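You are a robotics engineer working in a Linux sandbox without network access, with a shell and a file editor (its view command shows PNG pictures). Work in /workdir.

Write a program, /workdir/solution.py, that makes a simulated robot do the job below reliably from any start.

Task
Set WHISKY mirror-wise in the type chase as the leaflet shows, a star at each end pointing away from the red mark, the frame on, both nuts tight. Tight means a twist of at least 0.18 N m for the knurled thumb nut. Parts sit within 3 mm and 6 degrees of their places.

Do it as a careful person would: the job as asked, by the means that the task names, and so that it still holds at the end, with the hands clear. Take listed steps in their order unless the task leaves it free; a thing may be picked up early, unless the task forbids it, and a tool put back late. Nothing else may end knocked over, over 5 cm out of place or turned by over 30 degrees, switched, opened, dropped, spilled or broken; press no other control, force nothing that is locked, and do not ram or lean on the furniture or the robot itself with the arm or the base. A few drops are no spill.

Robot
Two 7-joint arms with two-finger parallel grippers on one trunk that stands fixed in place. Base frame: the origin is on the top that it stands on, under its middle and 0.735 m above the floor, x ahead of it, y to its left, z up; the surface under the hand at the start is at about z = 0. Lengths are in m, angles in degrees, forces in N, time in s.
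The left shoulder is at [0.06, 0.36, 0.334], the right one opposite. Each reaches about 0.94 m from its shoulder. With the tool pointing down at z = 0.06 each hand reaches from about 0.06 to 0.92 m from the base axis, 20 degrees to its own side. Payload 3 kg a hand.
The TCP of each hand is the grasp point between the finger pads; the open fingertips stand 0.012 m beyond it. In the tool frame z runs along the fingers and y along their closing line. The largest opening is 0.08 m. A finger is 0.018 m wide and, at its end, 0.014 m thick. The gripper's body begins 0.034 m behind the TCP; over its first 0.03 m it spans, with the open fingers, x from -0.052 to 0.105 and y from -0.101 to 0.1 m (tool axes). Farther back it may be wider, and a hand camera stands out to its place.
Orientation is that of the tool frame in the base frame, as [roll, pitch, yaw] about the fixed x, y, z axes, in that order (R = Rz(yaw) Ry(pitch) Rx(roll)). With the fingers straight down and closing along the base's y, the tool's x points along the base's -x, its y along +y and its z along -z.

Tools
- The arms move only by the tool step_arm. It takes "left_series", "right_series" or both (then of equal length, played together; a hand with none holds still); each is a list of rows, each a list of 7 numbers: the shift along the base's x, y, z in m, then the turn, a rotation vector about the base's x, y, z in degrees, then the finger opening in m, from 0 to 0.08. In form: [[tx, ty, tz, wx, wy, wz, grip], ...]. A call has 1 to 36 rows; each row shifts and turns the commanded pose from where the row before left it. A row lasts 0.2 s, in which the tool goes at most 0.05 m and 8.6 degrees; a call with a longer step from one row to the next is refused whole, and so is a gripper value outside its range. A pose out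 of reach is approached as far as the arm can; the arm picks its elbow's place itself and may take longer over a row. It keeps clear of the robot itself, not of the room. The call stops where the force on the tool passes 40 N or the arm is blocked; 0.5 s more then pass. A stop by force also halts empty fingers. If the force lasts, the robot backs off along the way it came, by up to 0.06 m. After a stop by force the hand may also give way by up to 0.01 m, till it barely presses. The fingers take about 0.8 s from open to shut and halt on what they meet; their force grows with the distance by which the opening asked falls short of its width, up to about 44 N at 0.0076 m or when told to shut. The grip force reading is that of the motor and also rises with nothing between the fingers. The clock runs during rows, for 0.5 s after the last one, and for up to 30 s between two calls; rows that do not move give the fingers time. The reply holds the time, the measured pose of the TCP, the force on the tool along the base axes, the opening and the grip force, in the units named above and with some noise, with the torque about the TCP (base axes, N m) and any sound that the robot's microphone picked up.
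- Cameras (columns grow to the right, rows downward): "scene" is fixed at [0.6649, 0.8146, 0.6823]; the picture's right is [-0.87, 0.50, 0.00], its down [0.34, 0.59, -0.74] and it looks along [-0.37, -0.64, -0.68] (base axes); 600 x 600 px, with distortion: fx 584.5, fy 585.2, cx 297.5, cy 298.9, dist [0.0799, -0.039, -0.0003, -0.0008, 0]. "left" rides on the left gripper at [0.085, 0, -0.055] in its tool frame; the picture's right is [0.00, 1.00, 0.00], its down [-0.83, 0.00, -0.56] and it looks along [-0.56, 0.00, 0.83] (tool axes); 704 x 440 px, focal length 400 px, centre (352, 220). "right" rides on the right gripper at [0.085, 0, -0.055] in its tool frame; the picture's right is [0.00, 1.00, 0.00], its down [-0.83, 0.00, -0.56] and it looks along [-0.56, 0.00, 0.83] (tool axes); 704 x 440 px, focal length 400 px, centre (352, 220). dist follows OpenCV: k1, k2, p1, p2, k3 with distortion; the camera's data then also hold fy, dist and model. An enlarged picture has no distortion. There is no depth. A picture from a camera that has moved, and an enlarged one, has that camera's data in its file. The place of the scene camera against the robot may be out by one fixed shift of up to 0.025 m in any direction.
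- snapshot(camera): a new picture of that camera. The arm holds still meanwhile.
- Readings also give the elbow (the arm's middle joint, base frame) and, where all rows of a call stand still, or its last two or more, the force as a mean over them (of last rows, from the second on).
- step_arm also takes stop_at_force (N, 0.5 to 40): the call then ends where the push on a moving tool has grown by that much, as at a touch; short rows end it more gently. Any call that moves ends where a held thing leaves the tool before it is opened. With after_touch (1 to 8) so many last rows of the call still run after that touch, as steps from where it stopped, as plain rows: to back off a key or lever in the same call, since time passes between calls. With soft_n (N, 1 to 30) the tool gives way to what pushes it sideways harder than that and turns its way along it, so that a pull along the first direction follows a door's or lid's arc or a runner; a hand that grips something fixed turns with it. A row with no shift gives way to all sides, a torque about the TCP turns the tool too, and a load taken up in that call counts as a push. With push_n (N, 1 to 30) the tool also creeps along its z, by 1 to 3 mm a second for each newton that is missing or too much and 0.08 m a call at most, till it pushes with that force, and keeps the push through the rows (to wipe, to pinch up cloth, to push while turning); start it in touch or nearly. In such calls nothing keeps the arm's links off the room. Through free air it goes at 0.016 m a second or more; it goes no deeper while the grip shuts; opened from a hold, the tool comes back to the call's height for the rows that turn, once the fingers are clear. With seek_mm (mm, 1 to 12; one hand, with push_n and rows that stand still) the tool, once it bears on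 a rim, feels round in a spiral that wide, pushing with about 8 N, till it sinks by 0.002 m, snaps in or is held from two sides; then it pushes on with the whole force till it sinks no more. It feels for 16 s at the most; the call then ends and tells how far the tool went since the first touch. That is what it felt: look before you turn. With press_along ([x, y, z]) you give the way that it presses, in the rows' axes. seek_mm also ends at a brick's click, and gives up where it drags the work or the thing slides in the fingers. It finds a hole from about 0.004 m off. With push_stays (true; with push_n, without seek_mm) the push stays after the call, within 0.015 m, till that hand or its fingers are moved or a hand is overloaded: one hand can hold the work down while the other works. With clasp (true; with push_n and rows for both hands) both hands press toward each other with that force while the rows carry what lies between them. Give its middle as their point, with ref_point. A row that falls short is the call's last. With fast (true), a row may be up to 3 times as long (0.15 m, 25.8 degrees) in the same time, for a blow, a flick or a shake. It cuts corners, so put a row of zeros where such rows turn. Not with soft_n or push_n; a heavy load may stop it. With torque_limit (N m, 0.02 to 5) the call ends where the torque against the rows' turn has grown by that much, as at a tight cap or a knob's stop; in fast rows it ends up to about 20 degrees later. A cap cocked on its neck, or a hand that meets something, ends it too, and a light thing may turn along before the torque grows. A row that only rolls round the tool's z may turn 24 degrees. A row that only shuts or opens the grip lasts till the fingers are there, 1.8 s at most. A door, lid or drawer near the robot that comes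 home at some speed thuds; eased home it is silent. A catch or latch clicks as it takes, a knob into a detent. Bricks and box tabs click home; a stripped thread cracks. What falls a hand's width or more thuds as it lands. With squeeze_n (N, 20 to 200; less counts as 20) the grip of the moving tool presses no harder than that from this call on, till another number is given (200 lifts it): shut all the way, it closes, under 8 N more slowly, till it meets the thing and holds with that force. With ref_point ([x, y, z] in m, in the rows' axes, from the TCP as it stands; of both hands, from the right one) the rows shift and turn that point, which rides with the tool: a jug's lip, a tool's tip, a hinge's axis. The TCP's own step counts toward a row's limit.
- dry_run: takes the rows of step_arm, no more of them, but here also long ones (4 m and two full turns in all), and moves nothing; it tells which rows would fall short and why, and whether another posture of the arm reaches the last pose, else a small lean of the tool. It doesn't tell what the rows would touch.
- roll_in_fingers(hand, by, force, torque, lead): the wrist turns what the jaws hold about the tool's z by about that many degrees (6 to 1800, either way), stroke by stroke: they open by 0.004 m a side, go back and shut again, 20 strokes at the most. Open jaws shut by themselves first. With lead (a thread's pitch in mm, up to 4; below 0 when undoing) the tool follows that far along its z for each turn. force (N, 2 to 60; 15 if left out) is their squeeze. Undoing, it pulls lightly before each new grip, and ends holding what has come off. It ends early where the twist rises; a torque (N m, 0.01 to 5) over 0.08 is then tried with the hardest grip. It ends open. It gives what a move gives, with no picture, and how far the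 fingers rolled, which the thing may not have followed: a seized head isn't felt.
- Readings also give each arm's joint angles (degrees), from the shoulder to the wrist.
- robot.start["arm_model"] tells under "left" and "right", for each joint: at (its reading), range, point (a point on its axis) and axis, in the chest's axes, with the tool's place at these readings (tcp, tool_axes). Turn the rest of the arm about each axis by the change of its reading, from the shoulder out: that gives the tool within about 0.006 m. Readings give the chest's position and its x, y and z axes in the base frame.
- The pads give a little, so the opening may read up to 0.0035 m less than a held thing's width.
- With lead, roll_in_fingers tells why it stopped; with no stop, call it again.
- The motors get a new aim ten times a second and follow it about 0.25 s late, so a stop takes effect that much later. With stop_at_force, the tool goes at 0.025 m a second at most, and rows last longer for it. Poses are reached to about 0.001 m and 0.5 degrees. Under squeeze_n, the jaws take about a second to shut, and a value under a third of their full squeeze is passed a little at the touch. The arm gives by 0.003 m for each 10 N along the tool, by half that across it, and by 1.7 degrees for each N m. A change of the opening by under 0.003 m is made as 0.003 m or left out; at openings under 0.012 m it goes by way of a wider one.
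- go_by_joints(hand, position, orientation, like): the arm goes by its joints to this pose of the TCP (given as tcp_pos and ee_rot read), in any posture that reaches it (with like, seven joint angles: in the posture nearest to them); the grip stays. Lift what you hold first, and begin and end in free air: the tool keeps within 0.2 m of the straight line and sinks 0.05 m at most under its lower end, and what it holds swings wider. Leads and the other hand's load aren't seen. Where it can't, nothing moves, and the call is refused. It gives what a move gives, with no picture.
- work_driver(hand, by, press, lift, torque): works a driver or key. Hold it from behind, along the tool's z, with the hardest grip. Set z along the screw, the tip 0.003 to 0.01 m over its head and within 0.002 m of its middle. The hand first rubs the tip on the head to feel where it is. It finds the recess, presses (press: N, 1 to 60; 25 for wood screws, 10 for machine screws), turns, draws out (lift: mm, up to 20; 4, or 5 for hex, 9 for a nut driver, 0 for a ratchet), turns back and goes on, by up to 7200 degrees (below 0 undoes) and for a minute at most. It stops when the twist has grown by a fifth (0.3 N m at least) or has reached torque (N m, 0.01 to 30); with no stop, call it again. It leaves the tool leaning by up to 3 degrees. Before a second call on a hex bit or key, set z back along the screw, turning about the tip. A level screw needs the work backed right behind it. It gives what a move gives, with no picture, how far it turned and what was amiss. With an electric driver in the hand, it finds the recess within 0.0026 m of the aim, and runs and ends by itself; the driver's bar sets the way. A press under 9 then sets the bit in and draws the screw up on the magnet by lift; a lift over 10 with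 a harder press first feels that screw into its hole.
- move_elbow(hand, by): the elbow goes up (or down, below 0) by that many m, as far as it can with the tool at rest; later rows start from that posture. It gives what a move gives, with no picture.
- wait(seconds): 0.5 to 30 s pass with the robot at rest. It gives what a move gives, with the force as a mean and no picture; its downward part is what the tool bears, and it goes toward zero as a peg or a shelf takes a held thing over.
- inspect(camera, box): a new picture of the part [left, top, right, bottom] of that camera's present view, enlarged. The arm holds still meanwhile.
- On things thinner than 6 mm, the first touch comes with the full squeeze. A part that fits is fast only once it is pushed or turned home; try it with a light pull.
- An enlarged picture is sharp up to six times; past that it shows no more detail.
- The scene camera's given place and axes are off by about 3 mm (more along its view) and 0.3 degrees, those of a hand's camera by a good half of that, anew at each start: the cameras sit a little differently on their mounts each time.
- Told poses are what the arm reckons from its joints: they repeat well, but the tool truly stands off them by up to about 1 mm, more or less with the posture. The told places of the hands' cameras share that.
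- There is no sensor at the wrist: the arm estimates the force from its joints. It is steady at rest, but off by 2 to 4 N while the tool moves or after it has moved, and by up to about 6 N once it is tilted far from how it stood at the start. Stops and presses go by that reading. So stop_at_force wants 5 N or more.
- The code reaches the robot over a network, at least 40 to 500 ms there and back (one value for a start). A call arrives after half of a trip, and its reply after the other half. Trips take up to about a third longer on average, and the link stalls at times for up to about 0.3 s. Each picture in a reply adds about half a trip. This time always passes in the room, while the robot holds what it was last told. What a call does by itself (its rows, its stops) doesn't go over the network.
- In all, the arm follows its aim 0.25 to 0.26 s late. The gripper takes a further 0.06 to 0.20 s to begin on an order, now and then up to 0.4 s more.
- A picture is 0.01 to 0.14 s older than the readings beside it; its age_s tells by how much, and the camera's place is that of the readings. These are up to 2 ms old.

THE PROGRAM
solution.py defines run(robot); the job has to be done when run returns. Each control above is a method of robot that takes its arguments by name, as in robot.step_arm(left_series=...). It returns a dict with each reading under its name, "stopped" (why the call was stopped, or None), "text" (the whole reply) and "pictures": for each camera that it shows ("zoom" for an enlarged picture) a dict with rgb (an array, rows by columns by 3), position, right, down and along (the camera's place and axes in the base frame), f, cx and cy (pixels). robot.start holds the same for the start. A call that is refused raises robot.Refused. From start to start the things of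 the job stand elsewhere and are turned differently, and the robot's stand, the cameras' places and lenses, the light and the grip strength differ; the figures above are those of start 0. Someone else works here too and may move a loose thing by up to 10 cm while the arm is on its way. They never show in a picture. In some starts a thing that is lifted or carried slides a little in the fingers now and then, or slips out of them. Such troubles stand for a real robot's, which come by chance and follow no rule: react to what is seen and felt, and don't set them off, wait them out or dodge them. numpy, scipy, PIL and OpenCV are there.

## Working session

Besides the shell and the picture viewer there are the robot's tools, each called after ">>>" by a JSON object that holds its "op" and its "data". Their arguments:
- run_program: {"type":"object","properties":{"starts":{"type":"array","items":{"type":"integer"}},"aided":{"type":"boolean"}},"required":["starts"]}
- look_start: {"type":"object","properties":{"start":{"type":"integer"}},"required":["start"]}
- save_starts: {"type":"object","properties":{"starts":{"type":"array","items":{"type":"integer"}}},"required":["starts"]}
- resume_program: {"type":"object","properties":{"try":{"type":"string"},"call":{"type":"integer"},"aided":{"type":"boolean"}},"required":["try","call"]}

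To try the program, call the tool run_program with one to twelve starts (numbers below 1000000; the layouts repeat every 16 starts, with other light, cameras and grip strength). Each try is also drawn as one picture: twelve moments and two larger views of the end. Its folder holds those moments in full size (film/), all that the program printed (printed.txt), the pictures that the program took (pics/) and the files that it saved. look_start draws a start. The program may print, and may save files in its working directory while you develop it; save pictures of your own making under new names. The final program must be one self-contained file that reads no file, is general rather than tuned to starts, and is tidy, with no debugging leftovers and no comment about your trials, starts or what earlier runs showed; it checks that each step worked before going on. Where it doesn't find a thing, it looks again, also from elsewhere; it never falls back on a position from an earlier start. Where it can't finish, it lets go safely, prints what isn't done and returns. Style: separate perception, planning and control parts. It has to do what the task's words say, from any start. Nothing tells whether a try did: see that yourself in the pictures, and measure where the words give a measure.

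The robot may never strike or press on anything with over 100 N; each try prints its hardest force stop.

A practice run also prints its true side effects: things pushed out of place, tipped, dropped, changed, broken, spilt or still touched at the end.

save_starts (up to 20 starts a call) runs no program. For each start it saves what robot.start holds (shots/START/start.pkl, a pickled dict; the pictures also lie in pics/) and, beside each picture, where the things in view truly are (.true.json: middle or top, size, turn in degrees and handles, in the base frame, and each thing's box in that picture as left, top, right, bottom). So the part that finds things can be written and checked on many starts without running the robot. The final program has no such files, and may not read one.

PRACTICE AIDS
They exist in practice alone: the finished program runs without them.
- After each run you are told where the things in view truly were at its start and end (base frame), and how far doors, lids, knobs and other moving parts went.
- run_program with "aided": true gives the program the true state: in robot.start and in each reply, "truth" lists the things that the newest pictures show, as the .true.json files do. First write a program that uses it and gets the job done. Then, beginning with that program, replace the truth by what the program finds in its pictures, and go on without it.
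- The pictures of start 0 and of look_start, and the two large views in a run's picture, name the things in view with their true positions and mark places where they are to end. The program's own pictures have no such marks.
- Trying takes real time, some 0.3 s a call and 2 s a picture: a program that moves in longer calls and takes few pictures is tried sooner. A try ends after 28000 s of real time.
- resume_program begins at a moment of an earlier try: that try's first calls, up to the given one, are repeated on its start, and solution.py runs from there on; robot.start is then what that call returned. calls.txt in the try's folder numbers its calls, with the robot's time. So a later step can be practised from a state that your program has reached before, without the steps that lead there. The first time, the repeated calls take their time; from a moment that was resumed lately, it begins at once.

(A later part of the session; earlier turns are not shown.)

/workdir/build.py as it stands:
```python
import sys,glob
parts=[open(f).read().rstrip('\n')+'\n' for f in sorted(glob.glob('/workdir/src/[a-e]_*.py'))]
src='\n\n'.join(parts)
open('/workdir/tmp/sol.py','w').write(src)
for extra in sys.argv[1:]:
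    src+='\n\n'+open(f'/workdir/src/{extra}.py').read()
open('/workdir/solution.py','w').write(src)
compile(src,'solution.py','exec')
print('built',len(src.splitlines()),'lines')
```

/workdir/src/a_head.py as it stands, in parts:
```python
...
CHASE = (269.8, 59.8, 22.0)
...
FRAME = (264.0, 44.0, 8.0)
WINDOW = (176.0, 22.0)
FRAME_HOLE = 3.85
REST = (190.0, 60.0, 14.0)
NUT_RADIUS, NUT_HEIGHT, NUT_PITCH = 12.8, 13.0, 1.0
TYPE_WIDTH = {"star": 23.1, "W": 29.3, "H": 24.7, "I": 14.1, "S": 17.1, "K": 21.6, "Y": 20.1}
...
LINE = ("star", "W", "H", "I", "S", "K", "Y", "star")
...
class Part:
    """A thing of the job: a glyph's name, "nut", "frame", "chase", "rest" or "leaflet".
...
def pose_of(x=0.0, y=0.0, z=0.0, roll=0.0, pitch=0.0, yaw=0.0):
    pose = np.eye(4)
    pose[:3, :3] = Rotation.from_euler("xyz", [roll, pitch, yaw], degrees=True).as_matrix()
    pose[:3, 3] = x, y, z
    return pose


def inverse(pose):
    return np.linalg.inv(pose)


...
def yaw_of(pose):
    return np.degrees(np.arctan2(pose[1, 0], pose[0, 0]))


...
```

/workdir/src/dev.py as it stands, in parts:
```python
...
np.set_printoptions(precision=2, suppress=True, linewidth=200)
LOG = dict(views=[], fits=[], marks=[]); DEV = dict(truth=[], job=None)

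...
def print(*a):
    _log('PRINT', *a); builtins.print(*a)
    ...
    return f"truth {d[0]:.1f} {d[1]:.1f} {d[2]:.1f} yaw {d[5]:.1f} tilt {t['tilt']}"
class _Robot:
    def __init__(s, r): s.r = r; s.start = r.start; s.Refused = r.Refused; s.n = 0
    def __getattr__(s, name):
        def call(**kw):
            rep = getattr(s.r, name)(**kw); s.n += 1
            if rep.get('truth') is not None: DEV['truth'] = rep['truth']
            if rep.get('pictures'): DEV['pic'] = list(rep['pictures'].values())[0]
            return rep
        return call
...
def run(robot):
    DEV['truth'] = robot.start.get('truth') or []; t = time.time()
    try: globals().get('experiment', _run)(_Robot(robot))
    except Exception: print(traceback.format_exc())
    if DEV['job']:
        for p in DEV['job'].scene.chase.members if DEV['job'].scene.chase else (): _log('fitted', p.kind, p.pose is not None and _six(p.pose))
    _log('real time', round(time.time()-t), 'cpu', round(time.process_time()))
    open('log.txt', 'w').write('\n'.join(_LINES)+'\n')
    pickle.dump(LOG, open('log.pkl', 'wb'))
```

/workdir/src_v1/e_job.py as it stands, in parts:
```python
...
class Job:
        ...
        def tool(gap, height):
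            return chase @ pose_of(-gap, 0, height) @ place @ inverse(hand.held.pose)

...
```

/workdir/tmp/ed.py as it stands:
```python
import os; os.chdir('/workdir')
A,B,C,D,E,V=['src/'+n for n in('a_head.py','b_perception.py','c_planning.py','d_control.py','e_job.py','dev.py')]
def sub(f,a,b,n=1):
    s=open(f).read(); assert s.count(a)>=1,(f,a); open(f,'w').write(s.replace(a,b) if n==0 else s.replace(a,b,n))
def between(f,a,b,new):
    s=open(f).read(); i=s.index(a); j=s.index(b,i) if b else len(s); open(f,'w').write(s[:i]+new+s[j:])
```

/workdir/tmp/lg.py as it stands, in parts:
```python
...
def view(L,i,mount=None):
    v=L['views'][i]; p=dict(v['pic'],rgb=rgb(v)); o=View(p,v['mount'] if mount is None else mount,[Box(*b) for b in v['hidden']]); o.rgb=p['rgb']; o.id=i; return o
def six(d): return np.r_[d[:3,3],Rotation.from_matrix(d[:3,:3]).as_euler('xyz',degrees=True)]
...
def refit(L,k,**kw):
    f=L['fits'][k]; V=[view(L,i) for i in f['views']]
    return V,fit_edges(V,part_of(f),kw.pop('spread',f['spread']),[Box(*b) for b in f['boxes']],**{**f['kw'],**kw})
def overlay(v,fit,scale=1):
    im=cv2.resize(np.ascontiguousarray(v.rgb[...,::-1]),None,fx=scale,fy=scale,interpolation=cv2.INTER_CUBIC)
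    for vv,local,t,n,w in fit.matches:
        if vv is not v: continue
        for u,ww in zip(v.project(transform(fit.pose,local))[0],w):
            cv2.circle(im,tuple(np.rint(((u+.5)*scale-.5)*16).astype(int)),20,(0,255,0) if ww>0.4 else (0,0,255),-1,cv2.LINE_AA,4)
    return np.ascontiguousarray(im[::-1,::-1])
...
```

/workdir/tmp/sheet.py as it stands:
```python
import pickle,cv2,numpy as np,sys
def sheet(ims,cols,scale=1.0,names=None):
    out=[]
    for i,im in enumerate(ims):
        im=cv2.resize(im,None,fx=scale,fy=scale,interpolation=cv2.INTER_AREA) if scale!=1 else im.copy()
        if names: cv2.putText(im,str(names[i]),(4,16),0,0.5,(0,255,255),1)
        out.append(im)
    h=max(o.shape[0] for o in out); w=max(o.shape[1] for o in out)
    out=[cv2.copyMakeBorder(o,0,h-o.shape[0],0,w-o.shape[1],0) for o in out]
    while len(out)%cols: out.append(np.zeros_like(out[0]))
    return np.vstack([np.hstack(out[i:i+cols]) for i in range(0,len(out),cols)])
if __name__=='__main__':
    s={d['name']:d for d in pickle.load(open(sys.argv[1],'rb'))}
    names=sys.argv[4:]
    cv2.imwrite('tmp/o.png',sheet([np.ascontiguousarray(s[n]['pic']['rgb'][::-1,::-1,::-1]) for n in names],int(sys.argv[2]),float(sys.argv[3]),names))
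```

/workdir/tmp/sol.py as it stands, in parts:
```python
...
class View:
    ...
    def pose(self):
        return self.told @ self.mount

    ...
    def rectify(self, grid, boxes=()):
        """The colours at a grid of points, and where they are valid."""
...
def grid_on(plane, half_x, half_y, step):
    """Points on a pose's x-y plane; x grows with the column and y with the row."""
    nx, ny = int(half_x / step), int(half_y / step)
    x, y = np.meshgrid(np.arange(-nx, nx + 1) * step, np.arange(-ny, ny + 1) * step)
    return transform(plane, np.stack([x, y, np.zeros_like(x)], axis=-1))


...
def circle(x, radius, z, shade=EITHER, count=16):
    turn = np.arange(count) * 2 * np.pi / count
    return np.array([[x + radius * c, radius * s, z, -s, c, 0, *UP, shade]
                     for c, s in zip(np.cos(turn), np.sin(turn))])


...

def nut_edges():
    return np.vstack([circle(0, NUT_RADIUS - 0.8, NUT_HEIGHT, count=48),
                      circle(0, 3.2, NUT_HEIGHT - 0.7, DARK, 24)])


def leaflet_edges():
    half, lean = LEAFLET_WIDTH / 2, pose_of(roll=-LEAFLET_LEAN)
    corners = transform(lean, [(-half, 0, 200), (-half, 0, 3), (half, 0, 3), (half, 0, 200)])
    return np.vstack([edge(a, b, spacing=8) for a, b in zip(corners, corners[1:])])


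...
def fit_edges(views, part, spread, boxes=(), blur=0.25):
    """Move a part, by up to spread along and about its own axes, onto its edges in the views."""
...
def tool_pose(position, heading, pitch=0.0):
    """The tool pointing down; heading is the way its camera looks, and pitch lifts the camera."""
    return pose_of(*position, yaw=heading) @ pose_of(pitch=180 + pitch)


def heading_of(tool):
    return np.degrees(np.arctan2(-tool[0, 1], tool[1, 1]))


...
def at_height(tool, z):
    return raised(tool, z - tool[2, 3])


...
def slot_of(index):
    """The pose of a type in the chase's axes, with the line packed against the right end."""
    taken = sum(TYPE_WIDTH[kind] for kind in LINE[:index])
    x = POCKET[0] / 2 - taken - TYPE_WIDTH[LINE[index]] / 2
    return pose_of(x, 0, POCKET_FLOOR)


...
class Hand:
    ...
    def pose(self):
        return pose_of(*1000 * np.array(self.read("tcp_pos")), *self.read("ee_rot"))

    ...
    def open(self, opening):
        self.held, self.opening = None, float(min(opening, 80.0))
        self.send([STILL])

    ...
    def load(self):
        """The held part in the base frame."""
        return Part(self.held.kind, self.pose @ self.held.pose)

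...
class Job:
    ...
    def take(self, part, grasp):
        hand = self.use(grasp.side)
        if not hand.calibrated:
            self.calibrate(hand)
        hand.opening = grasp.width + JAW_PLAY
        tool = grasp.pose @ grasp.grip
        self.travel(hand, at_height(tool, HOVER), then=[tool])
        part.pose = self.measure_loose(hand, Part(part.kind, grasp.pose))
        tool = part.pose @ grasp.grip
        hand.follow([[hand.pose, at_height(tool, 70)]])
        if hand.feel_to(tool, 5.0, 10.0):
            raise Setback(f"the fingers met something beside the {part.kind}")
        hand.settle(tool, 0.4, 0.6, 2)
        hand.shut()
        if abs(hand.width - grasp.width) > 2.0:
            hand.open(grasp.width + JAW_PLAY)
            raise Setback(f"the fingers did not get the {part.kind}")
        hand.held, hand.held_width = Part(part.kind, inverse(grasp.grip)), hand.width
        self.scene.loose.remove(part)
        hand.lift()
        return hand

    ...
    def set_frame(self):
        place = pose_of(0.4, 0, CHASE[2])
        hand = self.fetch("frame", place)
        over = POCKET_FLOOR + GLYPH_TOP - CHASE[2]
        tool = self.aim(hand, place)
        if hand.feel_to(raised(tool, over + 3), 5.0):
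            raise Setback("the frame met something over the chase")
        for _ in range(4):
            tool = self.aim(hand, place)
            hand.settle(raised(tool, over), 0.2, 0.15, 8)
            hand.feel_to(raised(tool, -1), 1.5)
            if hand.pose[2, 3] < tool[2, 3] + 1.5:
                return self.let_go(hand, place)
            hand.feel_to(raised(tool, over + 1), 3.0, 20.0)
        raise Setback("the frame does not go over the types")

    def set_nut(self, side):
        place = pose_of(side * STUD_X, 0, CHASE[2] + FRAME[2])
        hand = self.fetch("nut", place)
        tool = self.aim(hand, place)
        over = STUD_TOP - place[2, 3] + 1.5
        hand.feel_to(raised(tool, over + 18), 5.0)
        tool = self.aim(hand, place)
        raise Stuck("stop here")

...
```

```bash
cd /workdir && cat > tmp/p.sh <<'EOF'
#!/bin/bash
# compact view of a run's log:  p.sh NNN[_startS] [cols]
d=$(ls -d /workdir/runs/$1* | head -1)
sed -e 's/<do<run//; s/<set_type<do//; s/<set_type//; s/<attempt//; s/ q\[[^]]*\]//; s/; the commanded pose now.*//; s/  */ /g; s/\[ /[/g; s/ \]/]/g; s/ tilt 0//; s/load@chase/@/; s/ Tz[-0-9.]*//; s/measure_/m_/' "$d/log.txt" | grep -v ' view [0-9]' | cut -c1-${2:-200}
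EOF
tmp/p.sh 019 170 | grep -v "go_by\|<take" | sed -n '/ star /,$p' | tail -75
```

```text
#205 350s r open<let_go n1 [496.9 342.4 41.6] h45.2 p-14.4 F[-0.9, -0.5, 0.1] w33.6 
#206 352s r lift<let_go n6 [496.9 342.4 100.1] h45.2 p-14.4 F[-2.3, -1.1, 0.1] w33.6 
 fit53 chase m_chase<let_go move [-0.25 0.17 -0.66 -0. 0. 0.03] support [0.67 0.57 0.74 0.54 0.85 0.69] truth 1.7 0.1 -0.7 yaw 0.1
 fit54 Y m_member<let_go move [-1.06 0.07 -0. -0. -0. 0.29] support [0.37 0.5 0.37 0.49 0.39 0.19] truth 0.9 -0.3 -0.7 yaw 0.4
 fit56 star m_load<aim move [0.33 0.47 0.41 -0. 0.42 -0.] support [0.82 0.79 0.83 0.74 0.73 0.47] truth 0.5 0.6 0.5 yaw -0.2
 fit57 chase m_chase<aim move [-0.57 -0.07 -0.28 0. -0. -0.15] support [0.85 0.83 0.86 0.75 0.89 0.84] truth 1.2 0.1 -0.3 yaw -0.1
#221 378s l feel_to n11 [513.4 357.6 54.9] h45.3 p0.2 F[-0.2, 0.9, 1.0] w19.7 @ [-78.5 0.76 23.31 0.3 0.22 0.36] 
 fit58 star m_load<aim move [-0.06 -0.51 0.07 0. 0.14 0.] support [0.54 0.67 0.73 0.71 0.7 0.33] truth -0.3 -0.0 0.4 yaw 0.3
 fit59 chase m_chase<aim move [0.25 -0.32 0.06 0. -0. 0.02] support [0.74 0.74 0.76 0.6 0.7 0.71] truth 1.4 -0.3 0.1 yaw -0.0
#223 381s l feel_to n6 [510.5 355. 56.8] h44.8 p0.5 F[2.2, 1.7, -1.1] w19.7 @ [-74.75 0.05 25.28 -0.3 0.06 -0.17] 
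#224 384s l feel_to n11 [510. 355.2 43.8] h44.8 p0.7 F[-0.2, -0.1, -0.6] w19.7 @ [-74.43 -0.17 12.28 0.2 -0.14 -0.17] 
#225 385s l settle n5 [510.1 355.2 43.4] h45.3 p0.7 F[1.6, 0.4, 1.2] w19.7 @ [-74.5 -0.09 11.88 0.2 -0.14 0.33] 
#226 387s l settle n5 [511. 355.8 44.] h45.3 p0.7 F[-0.2, -0.2, -0.1] w19.7 @ [-75.56 0.12 12.48 0.2 -0.14 0.33] 
#227 389s l settle n5 [511.1 355. 43.6] h45.0 p0.7 F[-0.7, 0.3, -0.7] w19.7 @ [-75.07 0.54 12.08 -0.2 -0.14 0.03] 
#228 390s l settle n5 [510.5 354.6 44.1] h45.0 p0.6 F[0.9, 0.5, -1.9] w19.7 @ [-74.42 0.45 12.58 -0.1 -0.04 0.03] 
#229 392s l settle n5 [510.5 354.7 44.1] h45.0 p0.6 F[1.1, 0.5, -2.0] w19.7 @ [-74.49 0.38 12.58 -0.1 -0.04 0.03] 
#230 394s l settle n5 [510.3 355.2 44.] h45.0 p0.7 F[1.4, -1.2, -0.9] w19.7 @ [-74.64 -0.12 12.48 -0.1 -0.14 0.03] 
#231 395s l feel_to n4 [510.8 355.5 42.7] h45.0 p0.6 F[-0.2, 0.6, -1.2] w19.7 @ [-75.26 0.03 11.18 -0.1 -0.04 0.03] 
#232 397s l open<let_go n1 [510.8 355.5 42.7] h45.0 p0.6 F[-0.1, 0.3, 0.3] w33.6 
#233 398s l lift<let_go n6 [510.4 355.7 99.8] h45.0 p0.5 F[1.8, 1.0, -1.1] w33.6 
 fit60 chase m_chase<let_go move [0.01 0.23 -0.25 0. -0. -0.03] support [0.82 0.81 0.82 0.72 0.89 0.81] truth 1.4 -0.0 -0.3 yaw -0.1
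 fit61 star m_member<let_go move [-0.62 -0.13 -0. -0. -0. -0.21] support [0.27 0.57 0.28 0.56 0.26 0.19] truth -0.0 0.2 -0.3 yaw -0.3
 fit62 chase m_chase<check_line<do move [-1.06 0.12 -0.76 0. -0. -0.] support [0.77 0.68 0.78 0.65 0.81 0.78] truth 0.3 0.1 -0.8 yaw -0.1
 fit63 star m_member<check_line<do move [-0.01 -0.08 0. -0. 0. -0.3] support [0.58 0.81 0.52 0.77 0.54 0.37] truth 0.7 -0.1 -0.8 yaw -0.1
 fit64 W m_member<check_line<do move [-0.1 -0.01 0. -0. 0. -0.18] support [0.37 0.54 0.39 0.53 0.36 0.29] truth 0.1 -0.0 -0.8 yaw -0.3
 fit65 H m_member<check_line<do move [0.12 -0.16 0. -0. 0. -0.04] support [0.41 0.79 0.39 0.77 0.43 0.36] truth -0.0 -0.7 -0.8 yaw 0.1
 fit66 I m_member<check_line<do move [0.05 0.02 0. 0. 0. -0.21] support [0.3 0.78 0.31 0.73 0.3 0.11] truth -0.1 0.1 -0.8 yaw -0.3
 fit67 S m_member<check_line<do move [0.83 -0.16 -0. 0. -0. 0.41] support [0.27 0.74 0.29 0.71 0.24 0.12] truth -0.8 0.3 -0.8 yaw 0.3
 fit68 K m_member<check_line<do move [0.04 -0.03 0. 0. 0. -0.67] support [0.33 0.65 0.35 0.63 0.32 0.26] truth 0.2 0.4 -0.8 yaw -0.3
 fit69 Y m_member<check_line<do move [0.12 0.05 0. 0. -0. -0.15] support [0.28 0.45 0.29 0.45 0.25 0.17] truth -1.7 -0.1 -0.8 yaw 0.1
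 fit70 star m_member<check_line<do move [0.1 0.03 -0. 0. -0. 0.46] support [0.32 0.35 0.34 0.35 0.22 0.11] truth -1.0 0.4 -0.8 yaw 0.2
 fit72 frame m_load<aim<set_frame move [0.74 0.23 -0.34 -0.3 -0.07 -0.2] support [0.88 0.77 0.75 0.26 0.79 0.73] truth -0.8 -0.4 0.2 yaw -0.2
 fit73 chase m_chase<aim<set_frame move [1.18 0.32 -0.34 0. -0. -0.01] support [0.31 0.61 0.38 0.65 0.31 0.59] truth 1.5 0.4 -0.3 yaw -0.1
#251 427s l feel_to<set_frame<do n9 [472.8 317.6 65.5] h-135.2 p-0.1 F[-0.2, 1.6, -0.3] w43.7 @ [0.45 -0.37 51.21 -0.1 -0.17 -0.33] 
 fit74 frame m_load<aim<set_frame move [-0.01 -0.1 0.72 -0.16 -0.04 0.18] support [0.89 0.69 0.73 0.2 0.78 0.72] truth -0.5 -0.2 0.9 yaw -0.2
 fit75 chase m_chase<aim<set_frame move [-0.34 -0.08 0.15 0. 0. 0.01] support [0.28 0.55 0.31 0.61 0.28 0.53] truth 1.2 0.3 0.1 yaw -0.1
#253 430s l settle<set_frame<do n5 [473.1 317.1 63.2] h-135.1 p0.4 F[0.4, 0.0, 0.6] w43.7 @ [0.8 0.27 49.43 -0.06 0.29 -0.06] 
#254 431s l settle<set_frame<do n5 [473.1 317.1 63.3] h-135.1 p0.4 F[0.4, 0.1, 0.5] w43.7 @ [0.8 0.27 49.53 -0.06 0.29 -0.06] 
#255 433s l settle<set_frame<do n5 [473.4 318.7 62.9] h-135.1 p0.0 F[-0.1, -0.1, -1.4] w43.7 @ [-0.44 -0.7 49.29 -0.26 -0.11 -0.06] 
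#256 435s l settle<set_frame<do n5 [472.8 317.4 63.1] h-135.1 p-0.1 F[0.6, 1.3, -0.2] w43.7 @ [0.92 -0.08 49.53 0.24 -0.21 -0.06] 
#257 436s l settle<set_frame<do n5 [473.3 317.9 62.6] h-135.1 p-0.1 F[0.9, 2.5, -0.6] w43.7 @ [0.22 -0.08 49.03 0.24 -0.21 -0.06] 
#258 441s l feel_to<set_frame<do n21 [474. 317.6 36.4] h-134.8 p0.2 F[0.3, -1.1, 3.4] w43.7 @ [-0.14 0.65 22.71 -0.16 0.09 0.24] 
#259 443s l open<let_go<set_frame n1 [473.8 317.5 36.3] h-134.9 p0.2 F[0.0, -1.5, 0.7] w57.6 
#260 445s l lift<let_go<set_frame n6 [473.4 317.8 99.4] h-134.8 p0.2 F[-0.5, 0.3, -1.7] w57.6 
 fit76 chase m_chase<let_go<set_frame move [-0.07 0.02 0.31 -0. -0. -0.04] support [0.45 0.9 0.78 0.78 0.84 0.89] truth 1.1 0.3 0.3 yaw -0.1
 fit77 frame m_member<let_go<set_frame move [1.09 0.69 0. -0. -0. 0.08] support [0.13 0.69 0.5 0.35 0.43 0.74] truth -1.9 -0.6 -0.7 yaw -0.0
 fit79 nut m_load<aim<set_nut move [-6.34 0.26 4.42 -0. -0.18 0.] support [0.8 0.87 0.84 0.52 0.46 0.] truth -3.9 -2.6 5.0 yaw 12.7
 fit80 chase m_chase<aim<set_nut move [0.26 0.23 0.19 0. 0. 0.03] support [0.76 0.92 0.77 0.8 0.84 0.94] truth 1.4 0.6 0.2 yaw -0.1
#272 462s l feel_to<set_nut<do n7 [373. 217.7 74.5] h-135.3 p-0.1 F[0.8, 1.7, 0.9] w25.4 @ [112.73 -0.24 62.91 -0. -0.28 -0.23] 
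 fit81 nut m_load<aim<set_nut move [0.01 0.27 -0.26 -0. -0.02 -0.] support [0.81 0.89 0.85 0.53 0.46 0.] truth -3.9 -2.6 4.7 yaw 12.7
 fit82 chase m_chase<aim<set_nut move [0.05 -0.03 -0.15 0. 0. -0.] support [0.66 0.93 0.75 0.75 0.83 0.95] truth 1.4 0.5 -0.2 yaw -0.1
PRINT Traceback (most recent call last):
 File "solution.py", line 1546, in run
 try: globals().get('experiment', _run)(_Robot(robot))
 ~~~~~~~~~~~~~~~~~~~~~~~~~~~~~~~~~^^^^^^^^^^^^^^^
 File "solution.py", line 1457, in run
 Job(robot).do()
 ~~~~~~~~~~~~~^^
 File "solution.py", line 1452, in do
 self.set_nut(side)
 ~~~~~~~~~~~~^^^^^^
 File "solution.py", line 1443, in set_nut
 raise Stuck("stop here")
<run_path>.Stuck: stop here

fitted star [75.98 0.28 11. -0. 0. -0.05]
fitted W [49.92 0.33 11. -0. 0. -0.22]
fitted H [23.01 -0.4 11. -0. 0. 0.13]
fitted I [3.79 -0.33 11. 0. 0. -0.24]
fitted S [-12.47 -0.12 11. 0. -0. 0.35]
fitted K [-31.23 0.02 11. 0. 0. -0.24]
fitted Y [-53.69 0.11 11. 0. -0. 0.14]
fitted star [-74.87 -0.1 11. 0. -0. 0.25]
fitted frame [1.49 0.69 22. -0. -0. 0.08]
real time 347 cpu 25
```

View /workdir/runs/019_start1/film.png

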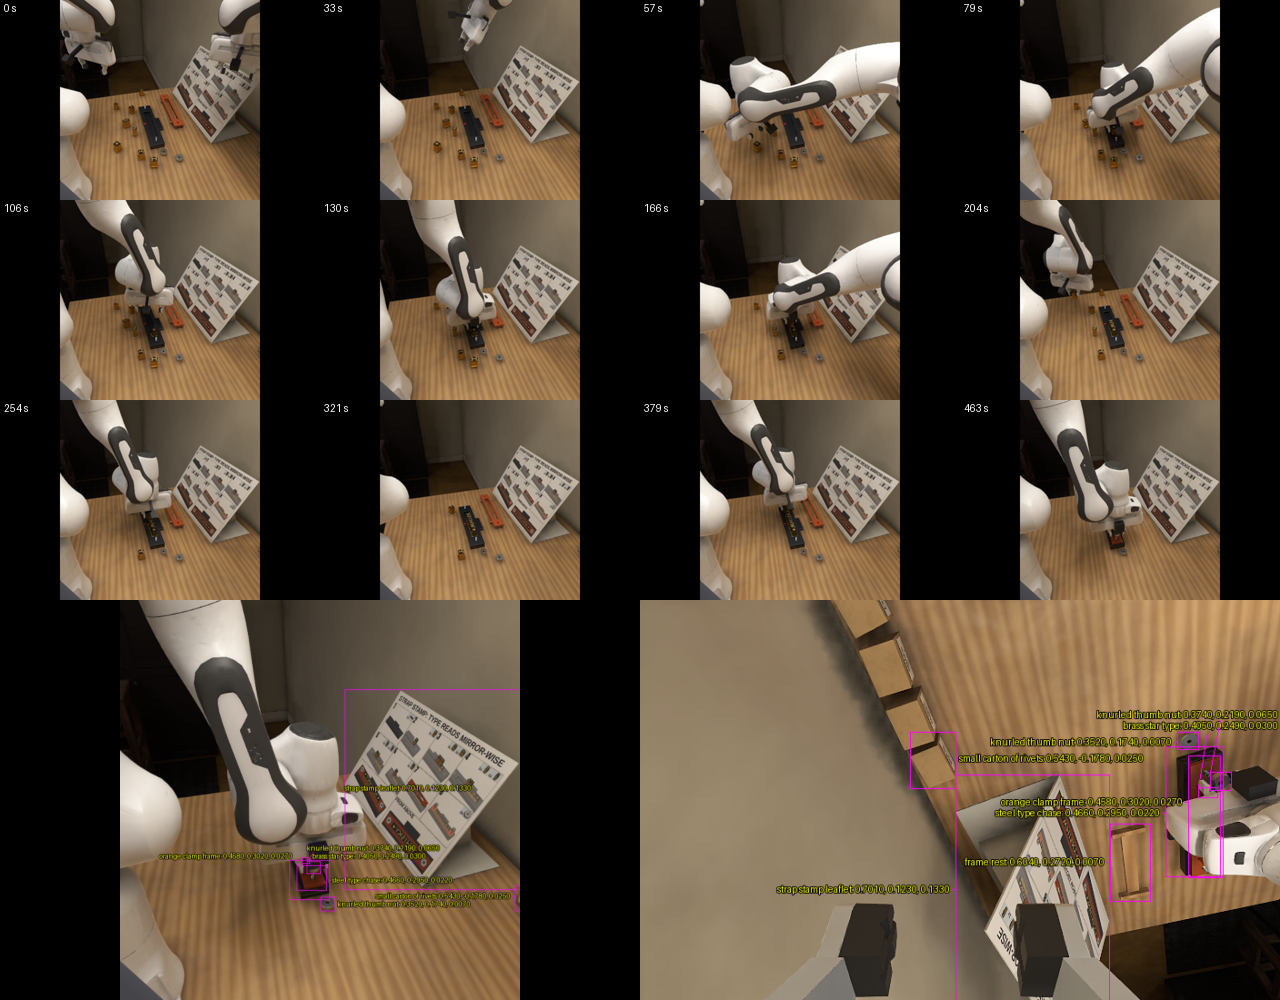

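```bash
cd /workdir/tmp && python3 -c "
from lg import *
L=load('019'); ims=[]
V,f=refit(L,78); print(six(inverse(L['fits'][78]['pose'])@f.pose),f.support); a=overlay(V[0],f,1.5)[:,200:860]
V,f=refit(L,81); b=overlay(V[0],f,3)[:900,1056-330:1056+330]
V,f=refit(L,82); c=overlay(V[0],f,1)
cv2.imwrite('o.png',np.hstack([np.vstack([a,c[:240,22:682]]),b]))
"
```

```text
[-0.15 -0.59  0.    0.   -0.   -0.  ] [0.32 0.43 0.34 0.24 0.12 0.  ]
```

View /workdir/tmp/o.png

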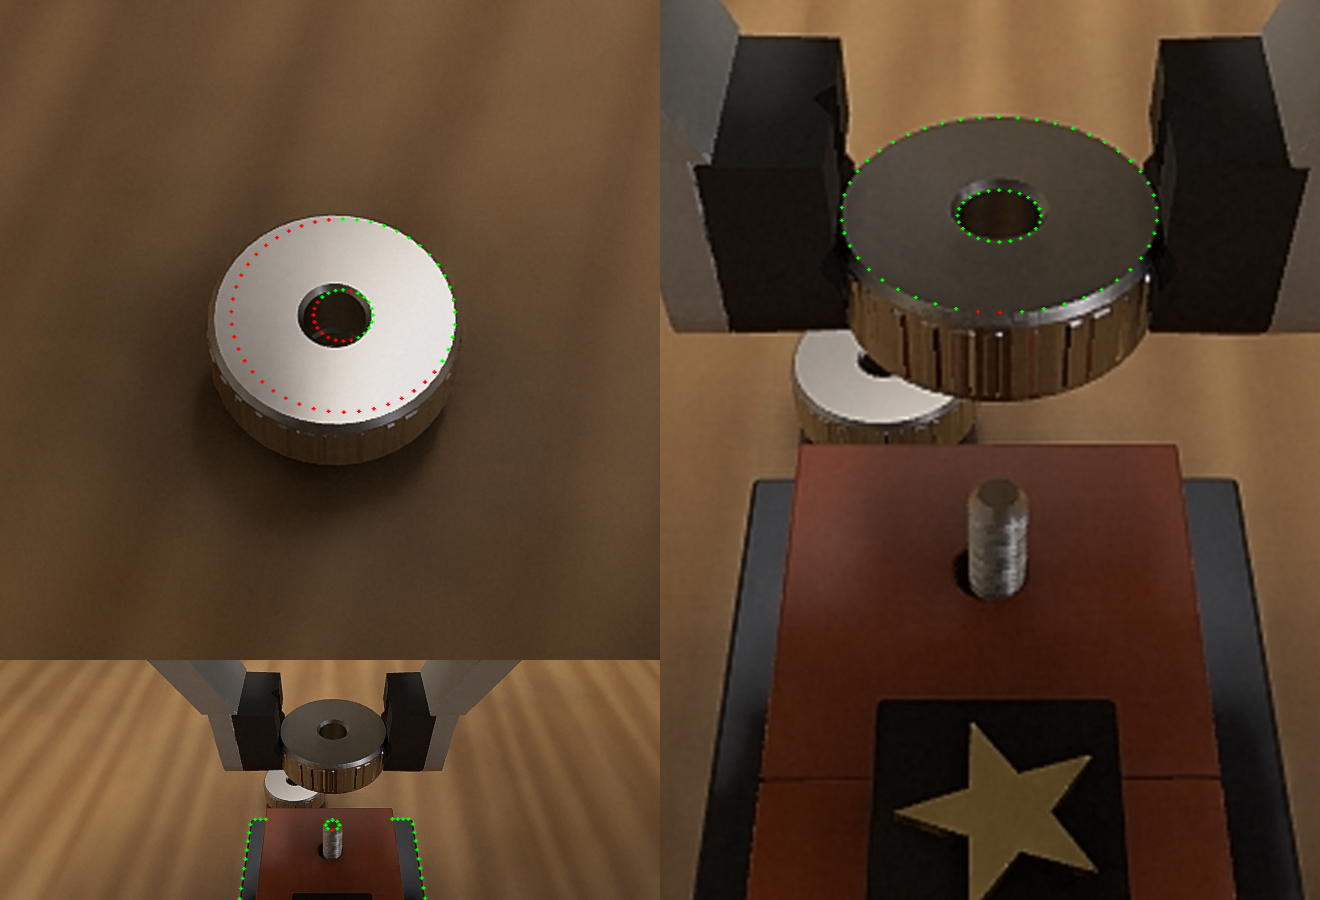

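```bash
cd /workdir/tmp && python3 -c "
from lg import *
from scipy.optimize import least_squares
L=load('019')
print([t for t in L['views'][0]['truth'] if 'nut' in t['name']][0])
f=L['fits'][78]; v=view(L,f['views'][0])
for z in(13,14):
  c=at_height(f['out'],z)
  g=grid_on(c,20,20,0.1); col,_=v.rectify(g); m=(col.mean(2)>110).astype(np.uint8)
  cs,_=cv2.findContours(m,cv2.RETR_LIST,cv2.CHAIN_APPROX_NONE)
  for k in sorted(cs,key=len)[-2:]:
    p=k[:,0]*0.1-20; r=least_squares(lambda x:np.hypot(*(p-x[:2]).T)-x[2],[0,0,5],loss='cauchy',f_scale=.1); print(z,r.x)
# held nut: profile along centre line
f=L['fits'][81]; v=view(L,f['views'][0]); tool=L['views'][f['views'][0]]['tool']
print(six(inverse(tool)@f['out']), six(inverse(tool)@v.pose))
cam=(inverse(tool)@v.pose)[:3,3]
for name,row in(('far top',117),('near top',312),('chamfer',328),('bottom',402)):
    y=440-(row/3); ray=(inverse(tool)@v.pose)[:3,:3]@[0,(y-220)/v.focal,1]; print(name,'slope',ray[2]/-ray[0], [(x,round(cam[2]+(cam[0]-x)*ray[2]/-ray[0],2)) for x in(-13,13,13.7,14)])
"
```

```text
{'name': 'knurled thumb nut', 'centre': [0.352, 0.174, 0.007], 'size': [0.027, 0.027, 0.013], 'yaw': -46.0, 'tilt': 0, 'foot_top_z': [0.0, 0.013]}
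13 [-0.44  0.95  3.98]
13 [-0.43  0.82 12.87]
14 [-1.03  0.96  3.96]
14 [-1.02  0.83 12.78]
[  6.32   0.52  11.83 180.     0.2  180.  ] [ 86.28   1.24 -57.39 -34.2   -0.03  89.98]
far top slope 0.6112091565795659 [(-13, np.float64(3.3)), (13, np.float64(-12.6)), (13.7, np.float64(-13.02)), (14, np.float64(-13.21))]
near top slope 0.8276510577319017 [(-13, np.float64(24.78)), (13, np.float64(3.27)), (13.7, np.float64(2.69)), (14, np.float64(2.44))]
chamfer slope 0.8486773306480431 [(-13, np.float64(26.87)), (13, np.float64(4.81)), (13.7, np.float64(4.21)), (14, np.float64(3.96))]
bottom slope 0.9540804876903626 [(-13, np.float64(37.34)), (13, np.float64(12.53)), (13.7, np.float64(11.86)), (14, np.float64(11.58))]
```

```bash
cd /workdir && PYTHONPATH=tmp python3 - <<'EOF'
from ed import *
sub(A,'NUT_RADIUS, NUT_HEIGHT, NUT_PITCH = 12.8, 13.0, 1.0','NUT_RADIUS, NUT_HEIGHT, NUT_PITCH = 13.6, 13.0, 1.0\nNUT_FACE, NUT_BORE, NUT_COLLAR = 12.9, 3.95, 4.3    # radii on its top; height under its knurl')
sub(A,'FRAME_HOLE = 3.85\n','FRAME_HOLE = 3.85\nFRAME_SEAT = 22.5\n')
between(B,'def nut_edges():','def leaflet_edges','''def nut_edges():
    knurl = circle(0, NUT_RADIUS, NUT_COLLAR, count=32)
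    knurl[:, 6:9] = knurl[:, :3] * (1, 1, 0)
    return np.vstack([circle(0, NUT_FACE, NUT_HEIGHT, count=48),
                      circle(0, NUT_BORE, NUT_HEIGHT, count=24), knurl])


''')
sub(E,'if abs(hand.width - grasp.width) > 2.0:','if not -3.0 < hand.width - grasp.width < 1.5:')
sub(E,'pose_of(0.4, 0, CHASE[2])','pose_of(0.3, 0, FRAME_SEAT)')
sub(E,'GLYPH_TOP - CHASE[2]','GLYPH_TOP - FRAME_SEAT')
sub(E,'0, CHASE[2] + FRAME[2])','0, FRAME_SEAT + FRAME[2])')
sub(V,"LOG = dict(views=[], fits=[], marks=[])","LOG = dict(views=[], fits=[], states={})")
sub(V,"            rep = getattr(s.r, name)(**kw); s.n += 1\n","""            if DEV['job']: LOG['states'][s.n] = _state(DEV['job'])
            try: rep = getattr(s.r, name)(**kw)
            finally: s.n += 1
""")
sub(V,"class _Robot:","""def _flat(p): return p and (p.kind, None if p.pose is None else p.pose.copy(), p.score, [_flat(m) for m in p.members])
def _part(f): return f and Part(f[0], f[1], f[2], tuple(map(_part, f[3])))
def _state(j):
    s = j.scene
    return dict(working=j.working, chase=_flat(s.chase), leaflet=_flat(s.leaflet), rest=_flat(s.rest), loose=[_flat(p) for p in s.loose], standing=list(s.standing),
        hands={k: dict(mount=h.mount, calibrated=h.calibrated, opening=h.opening, held=_flat(h.held), held_width=h.held_width) for k, h in j.hands.items()})
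def resumed(robot):
    import base64
    st, start = pickle.loads(base64.b64decode(RESUME)); now = dict(robot.start)
    start['pictures'] = {k: dict(f=f, rgb=np.zeros((440, 704, 3))) for k, f in start['pictures'].items()}
    robot.start = start; j = Job(robot); s = j.scene; j.working = st['working']
    j.hands['left'].readings.update(now); j.hands['left'].readings.update(robot.wait(seconds=0.5))
    s.chase, s.leaflet, s.rest, s.loose, s.standing = _part(st['chase']), _part(st['leaflet']), _part(st['rest']), [_part(p) for p in st['loose']], st['standing']
    for k, h in j.hands.items(): vars(h).update(st['hands'][k], held=_part(st['hands'][k]['held']))
    return j
class _Robot:""")
sub(V,"    DEV['truth'] = robot.start.get('truth') or []; t = time.time()\n","""    DEV['truth'] = robot.start.get('truth') or []; t = time.time()
    if 'arm_model' in robot.start and 'RESUME' not in globals(): LOG['start'] = dict(robot.start, pictures={k: p['f'] for k, p in robot.start['pictures'].items()})
    else: LOG['start'] = pickle.loads(__import__('base64').b64decode(RESUME))[1]
""")
sub(V,"    if DEV['job']:\n        for p","    if DEV['job']:\n        LOG['states']['end'] = _state(DEV['job'])\n        for p")
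sub('build.py','''    src+='\\n\\n'+open''','''    if ':' in extra:
        import pickle,base64
        r,c=extra.split(':'); L=pickle.load(open(glob.glob(f'/workdir/runs/{r}*/log.pkl')[0],'rb'))
        src+='\\nRESUME='+repr(base64.b64encode(pickle.dumps((L['states'][int(c) if c!='end' else c],L['start']))).decode())+'\\n'; continue
    src+='\\n\\n'+open''')
EOF
python3 build.py; cd tmp; python3 - <<'EOF'
from lg import *
L=load('019')
for k in(78,79,81):
    f=L['fits'][k]; V=[view(L,f['views'][0])]; tool=L['views'][f['views'][0]]['tool']
    p=f['pose'] if k!=81 else tool@inverse(tool_pose((0,0,16),0))
    r=fit_edges(V,Part('nut',p),f['spread']); print(six(inverse(p)@r.pose),r.support)
# hand-made state for resuming run 019
st=pickle.load(open('/workdir/shots/1/start.pkl','rb')); L['start']=dict(st,pictures={k:p['f'] for k,p in st['pictures'].items()})
arms,sc=pickle.load(open('scene17.pkl','rb')); fl=lambda p,m=():(p.kind,p.pose,1,list(m))
ch=at_height(L['fits'][82]['out'],0)
mem=[(k,slot_of(i),1,[]) for i,k in enumerate(LINE)]+[('frame',pose_of(.3,.3,22.5),1,[])]
M={v['side']:v['mount'] for v in L['views']}
nut=[p for p in sc.loose if p.kind=='nut' and p.pose[1,3]>150]
L['states']={'end':dict(working='left',chase=('chase',ch,1,mem),leaflet=fl(sc.leaflet),rest=fl(sc.rest),loose=[fl(p) for p in nut],standing=sc.standing,
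  hands={s:dict(mount=M[s],calibrated=True,opening=0. if s=='left' else 34.,held=('nut',inverse(tool_pose((0,0,16),0)),1,[]) if s=='left' else None,held_width=25.4) for s in M})}
print(yaw_of(ch),heading_of(L['views'][-1]['tool']))
pickle.dump(L,open(glob.glob('/workdir/runs/019*/log.pkl')[0],'wb'))
EOF
tail -3 /workdir/runs/019_start1/calls.txt | cut -c1-200
```

```text
built 1461 lines
[-0.55  0.33 -0.    0.   -0.   -0.  ] [0.93 0.91 0.89 0.62 0.63 0.  ]
[ 0.05  0.19 -0.06 -0.   -0.45  0.  ] [0.82 0.8  0.84 0.52 0.54 0.  ]
[ 0.18  0.46 -0.37 -0.   -0.56  0.  ] [0.83 0.81 0.85 0.53 0.54 0.  ]
-135.07781410116738 -135.3
271 460.1 s snapshot
272 462.4 s step_arm
273 462.6 s snapshot
```

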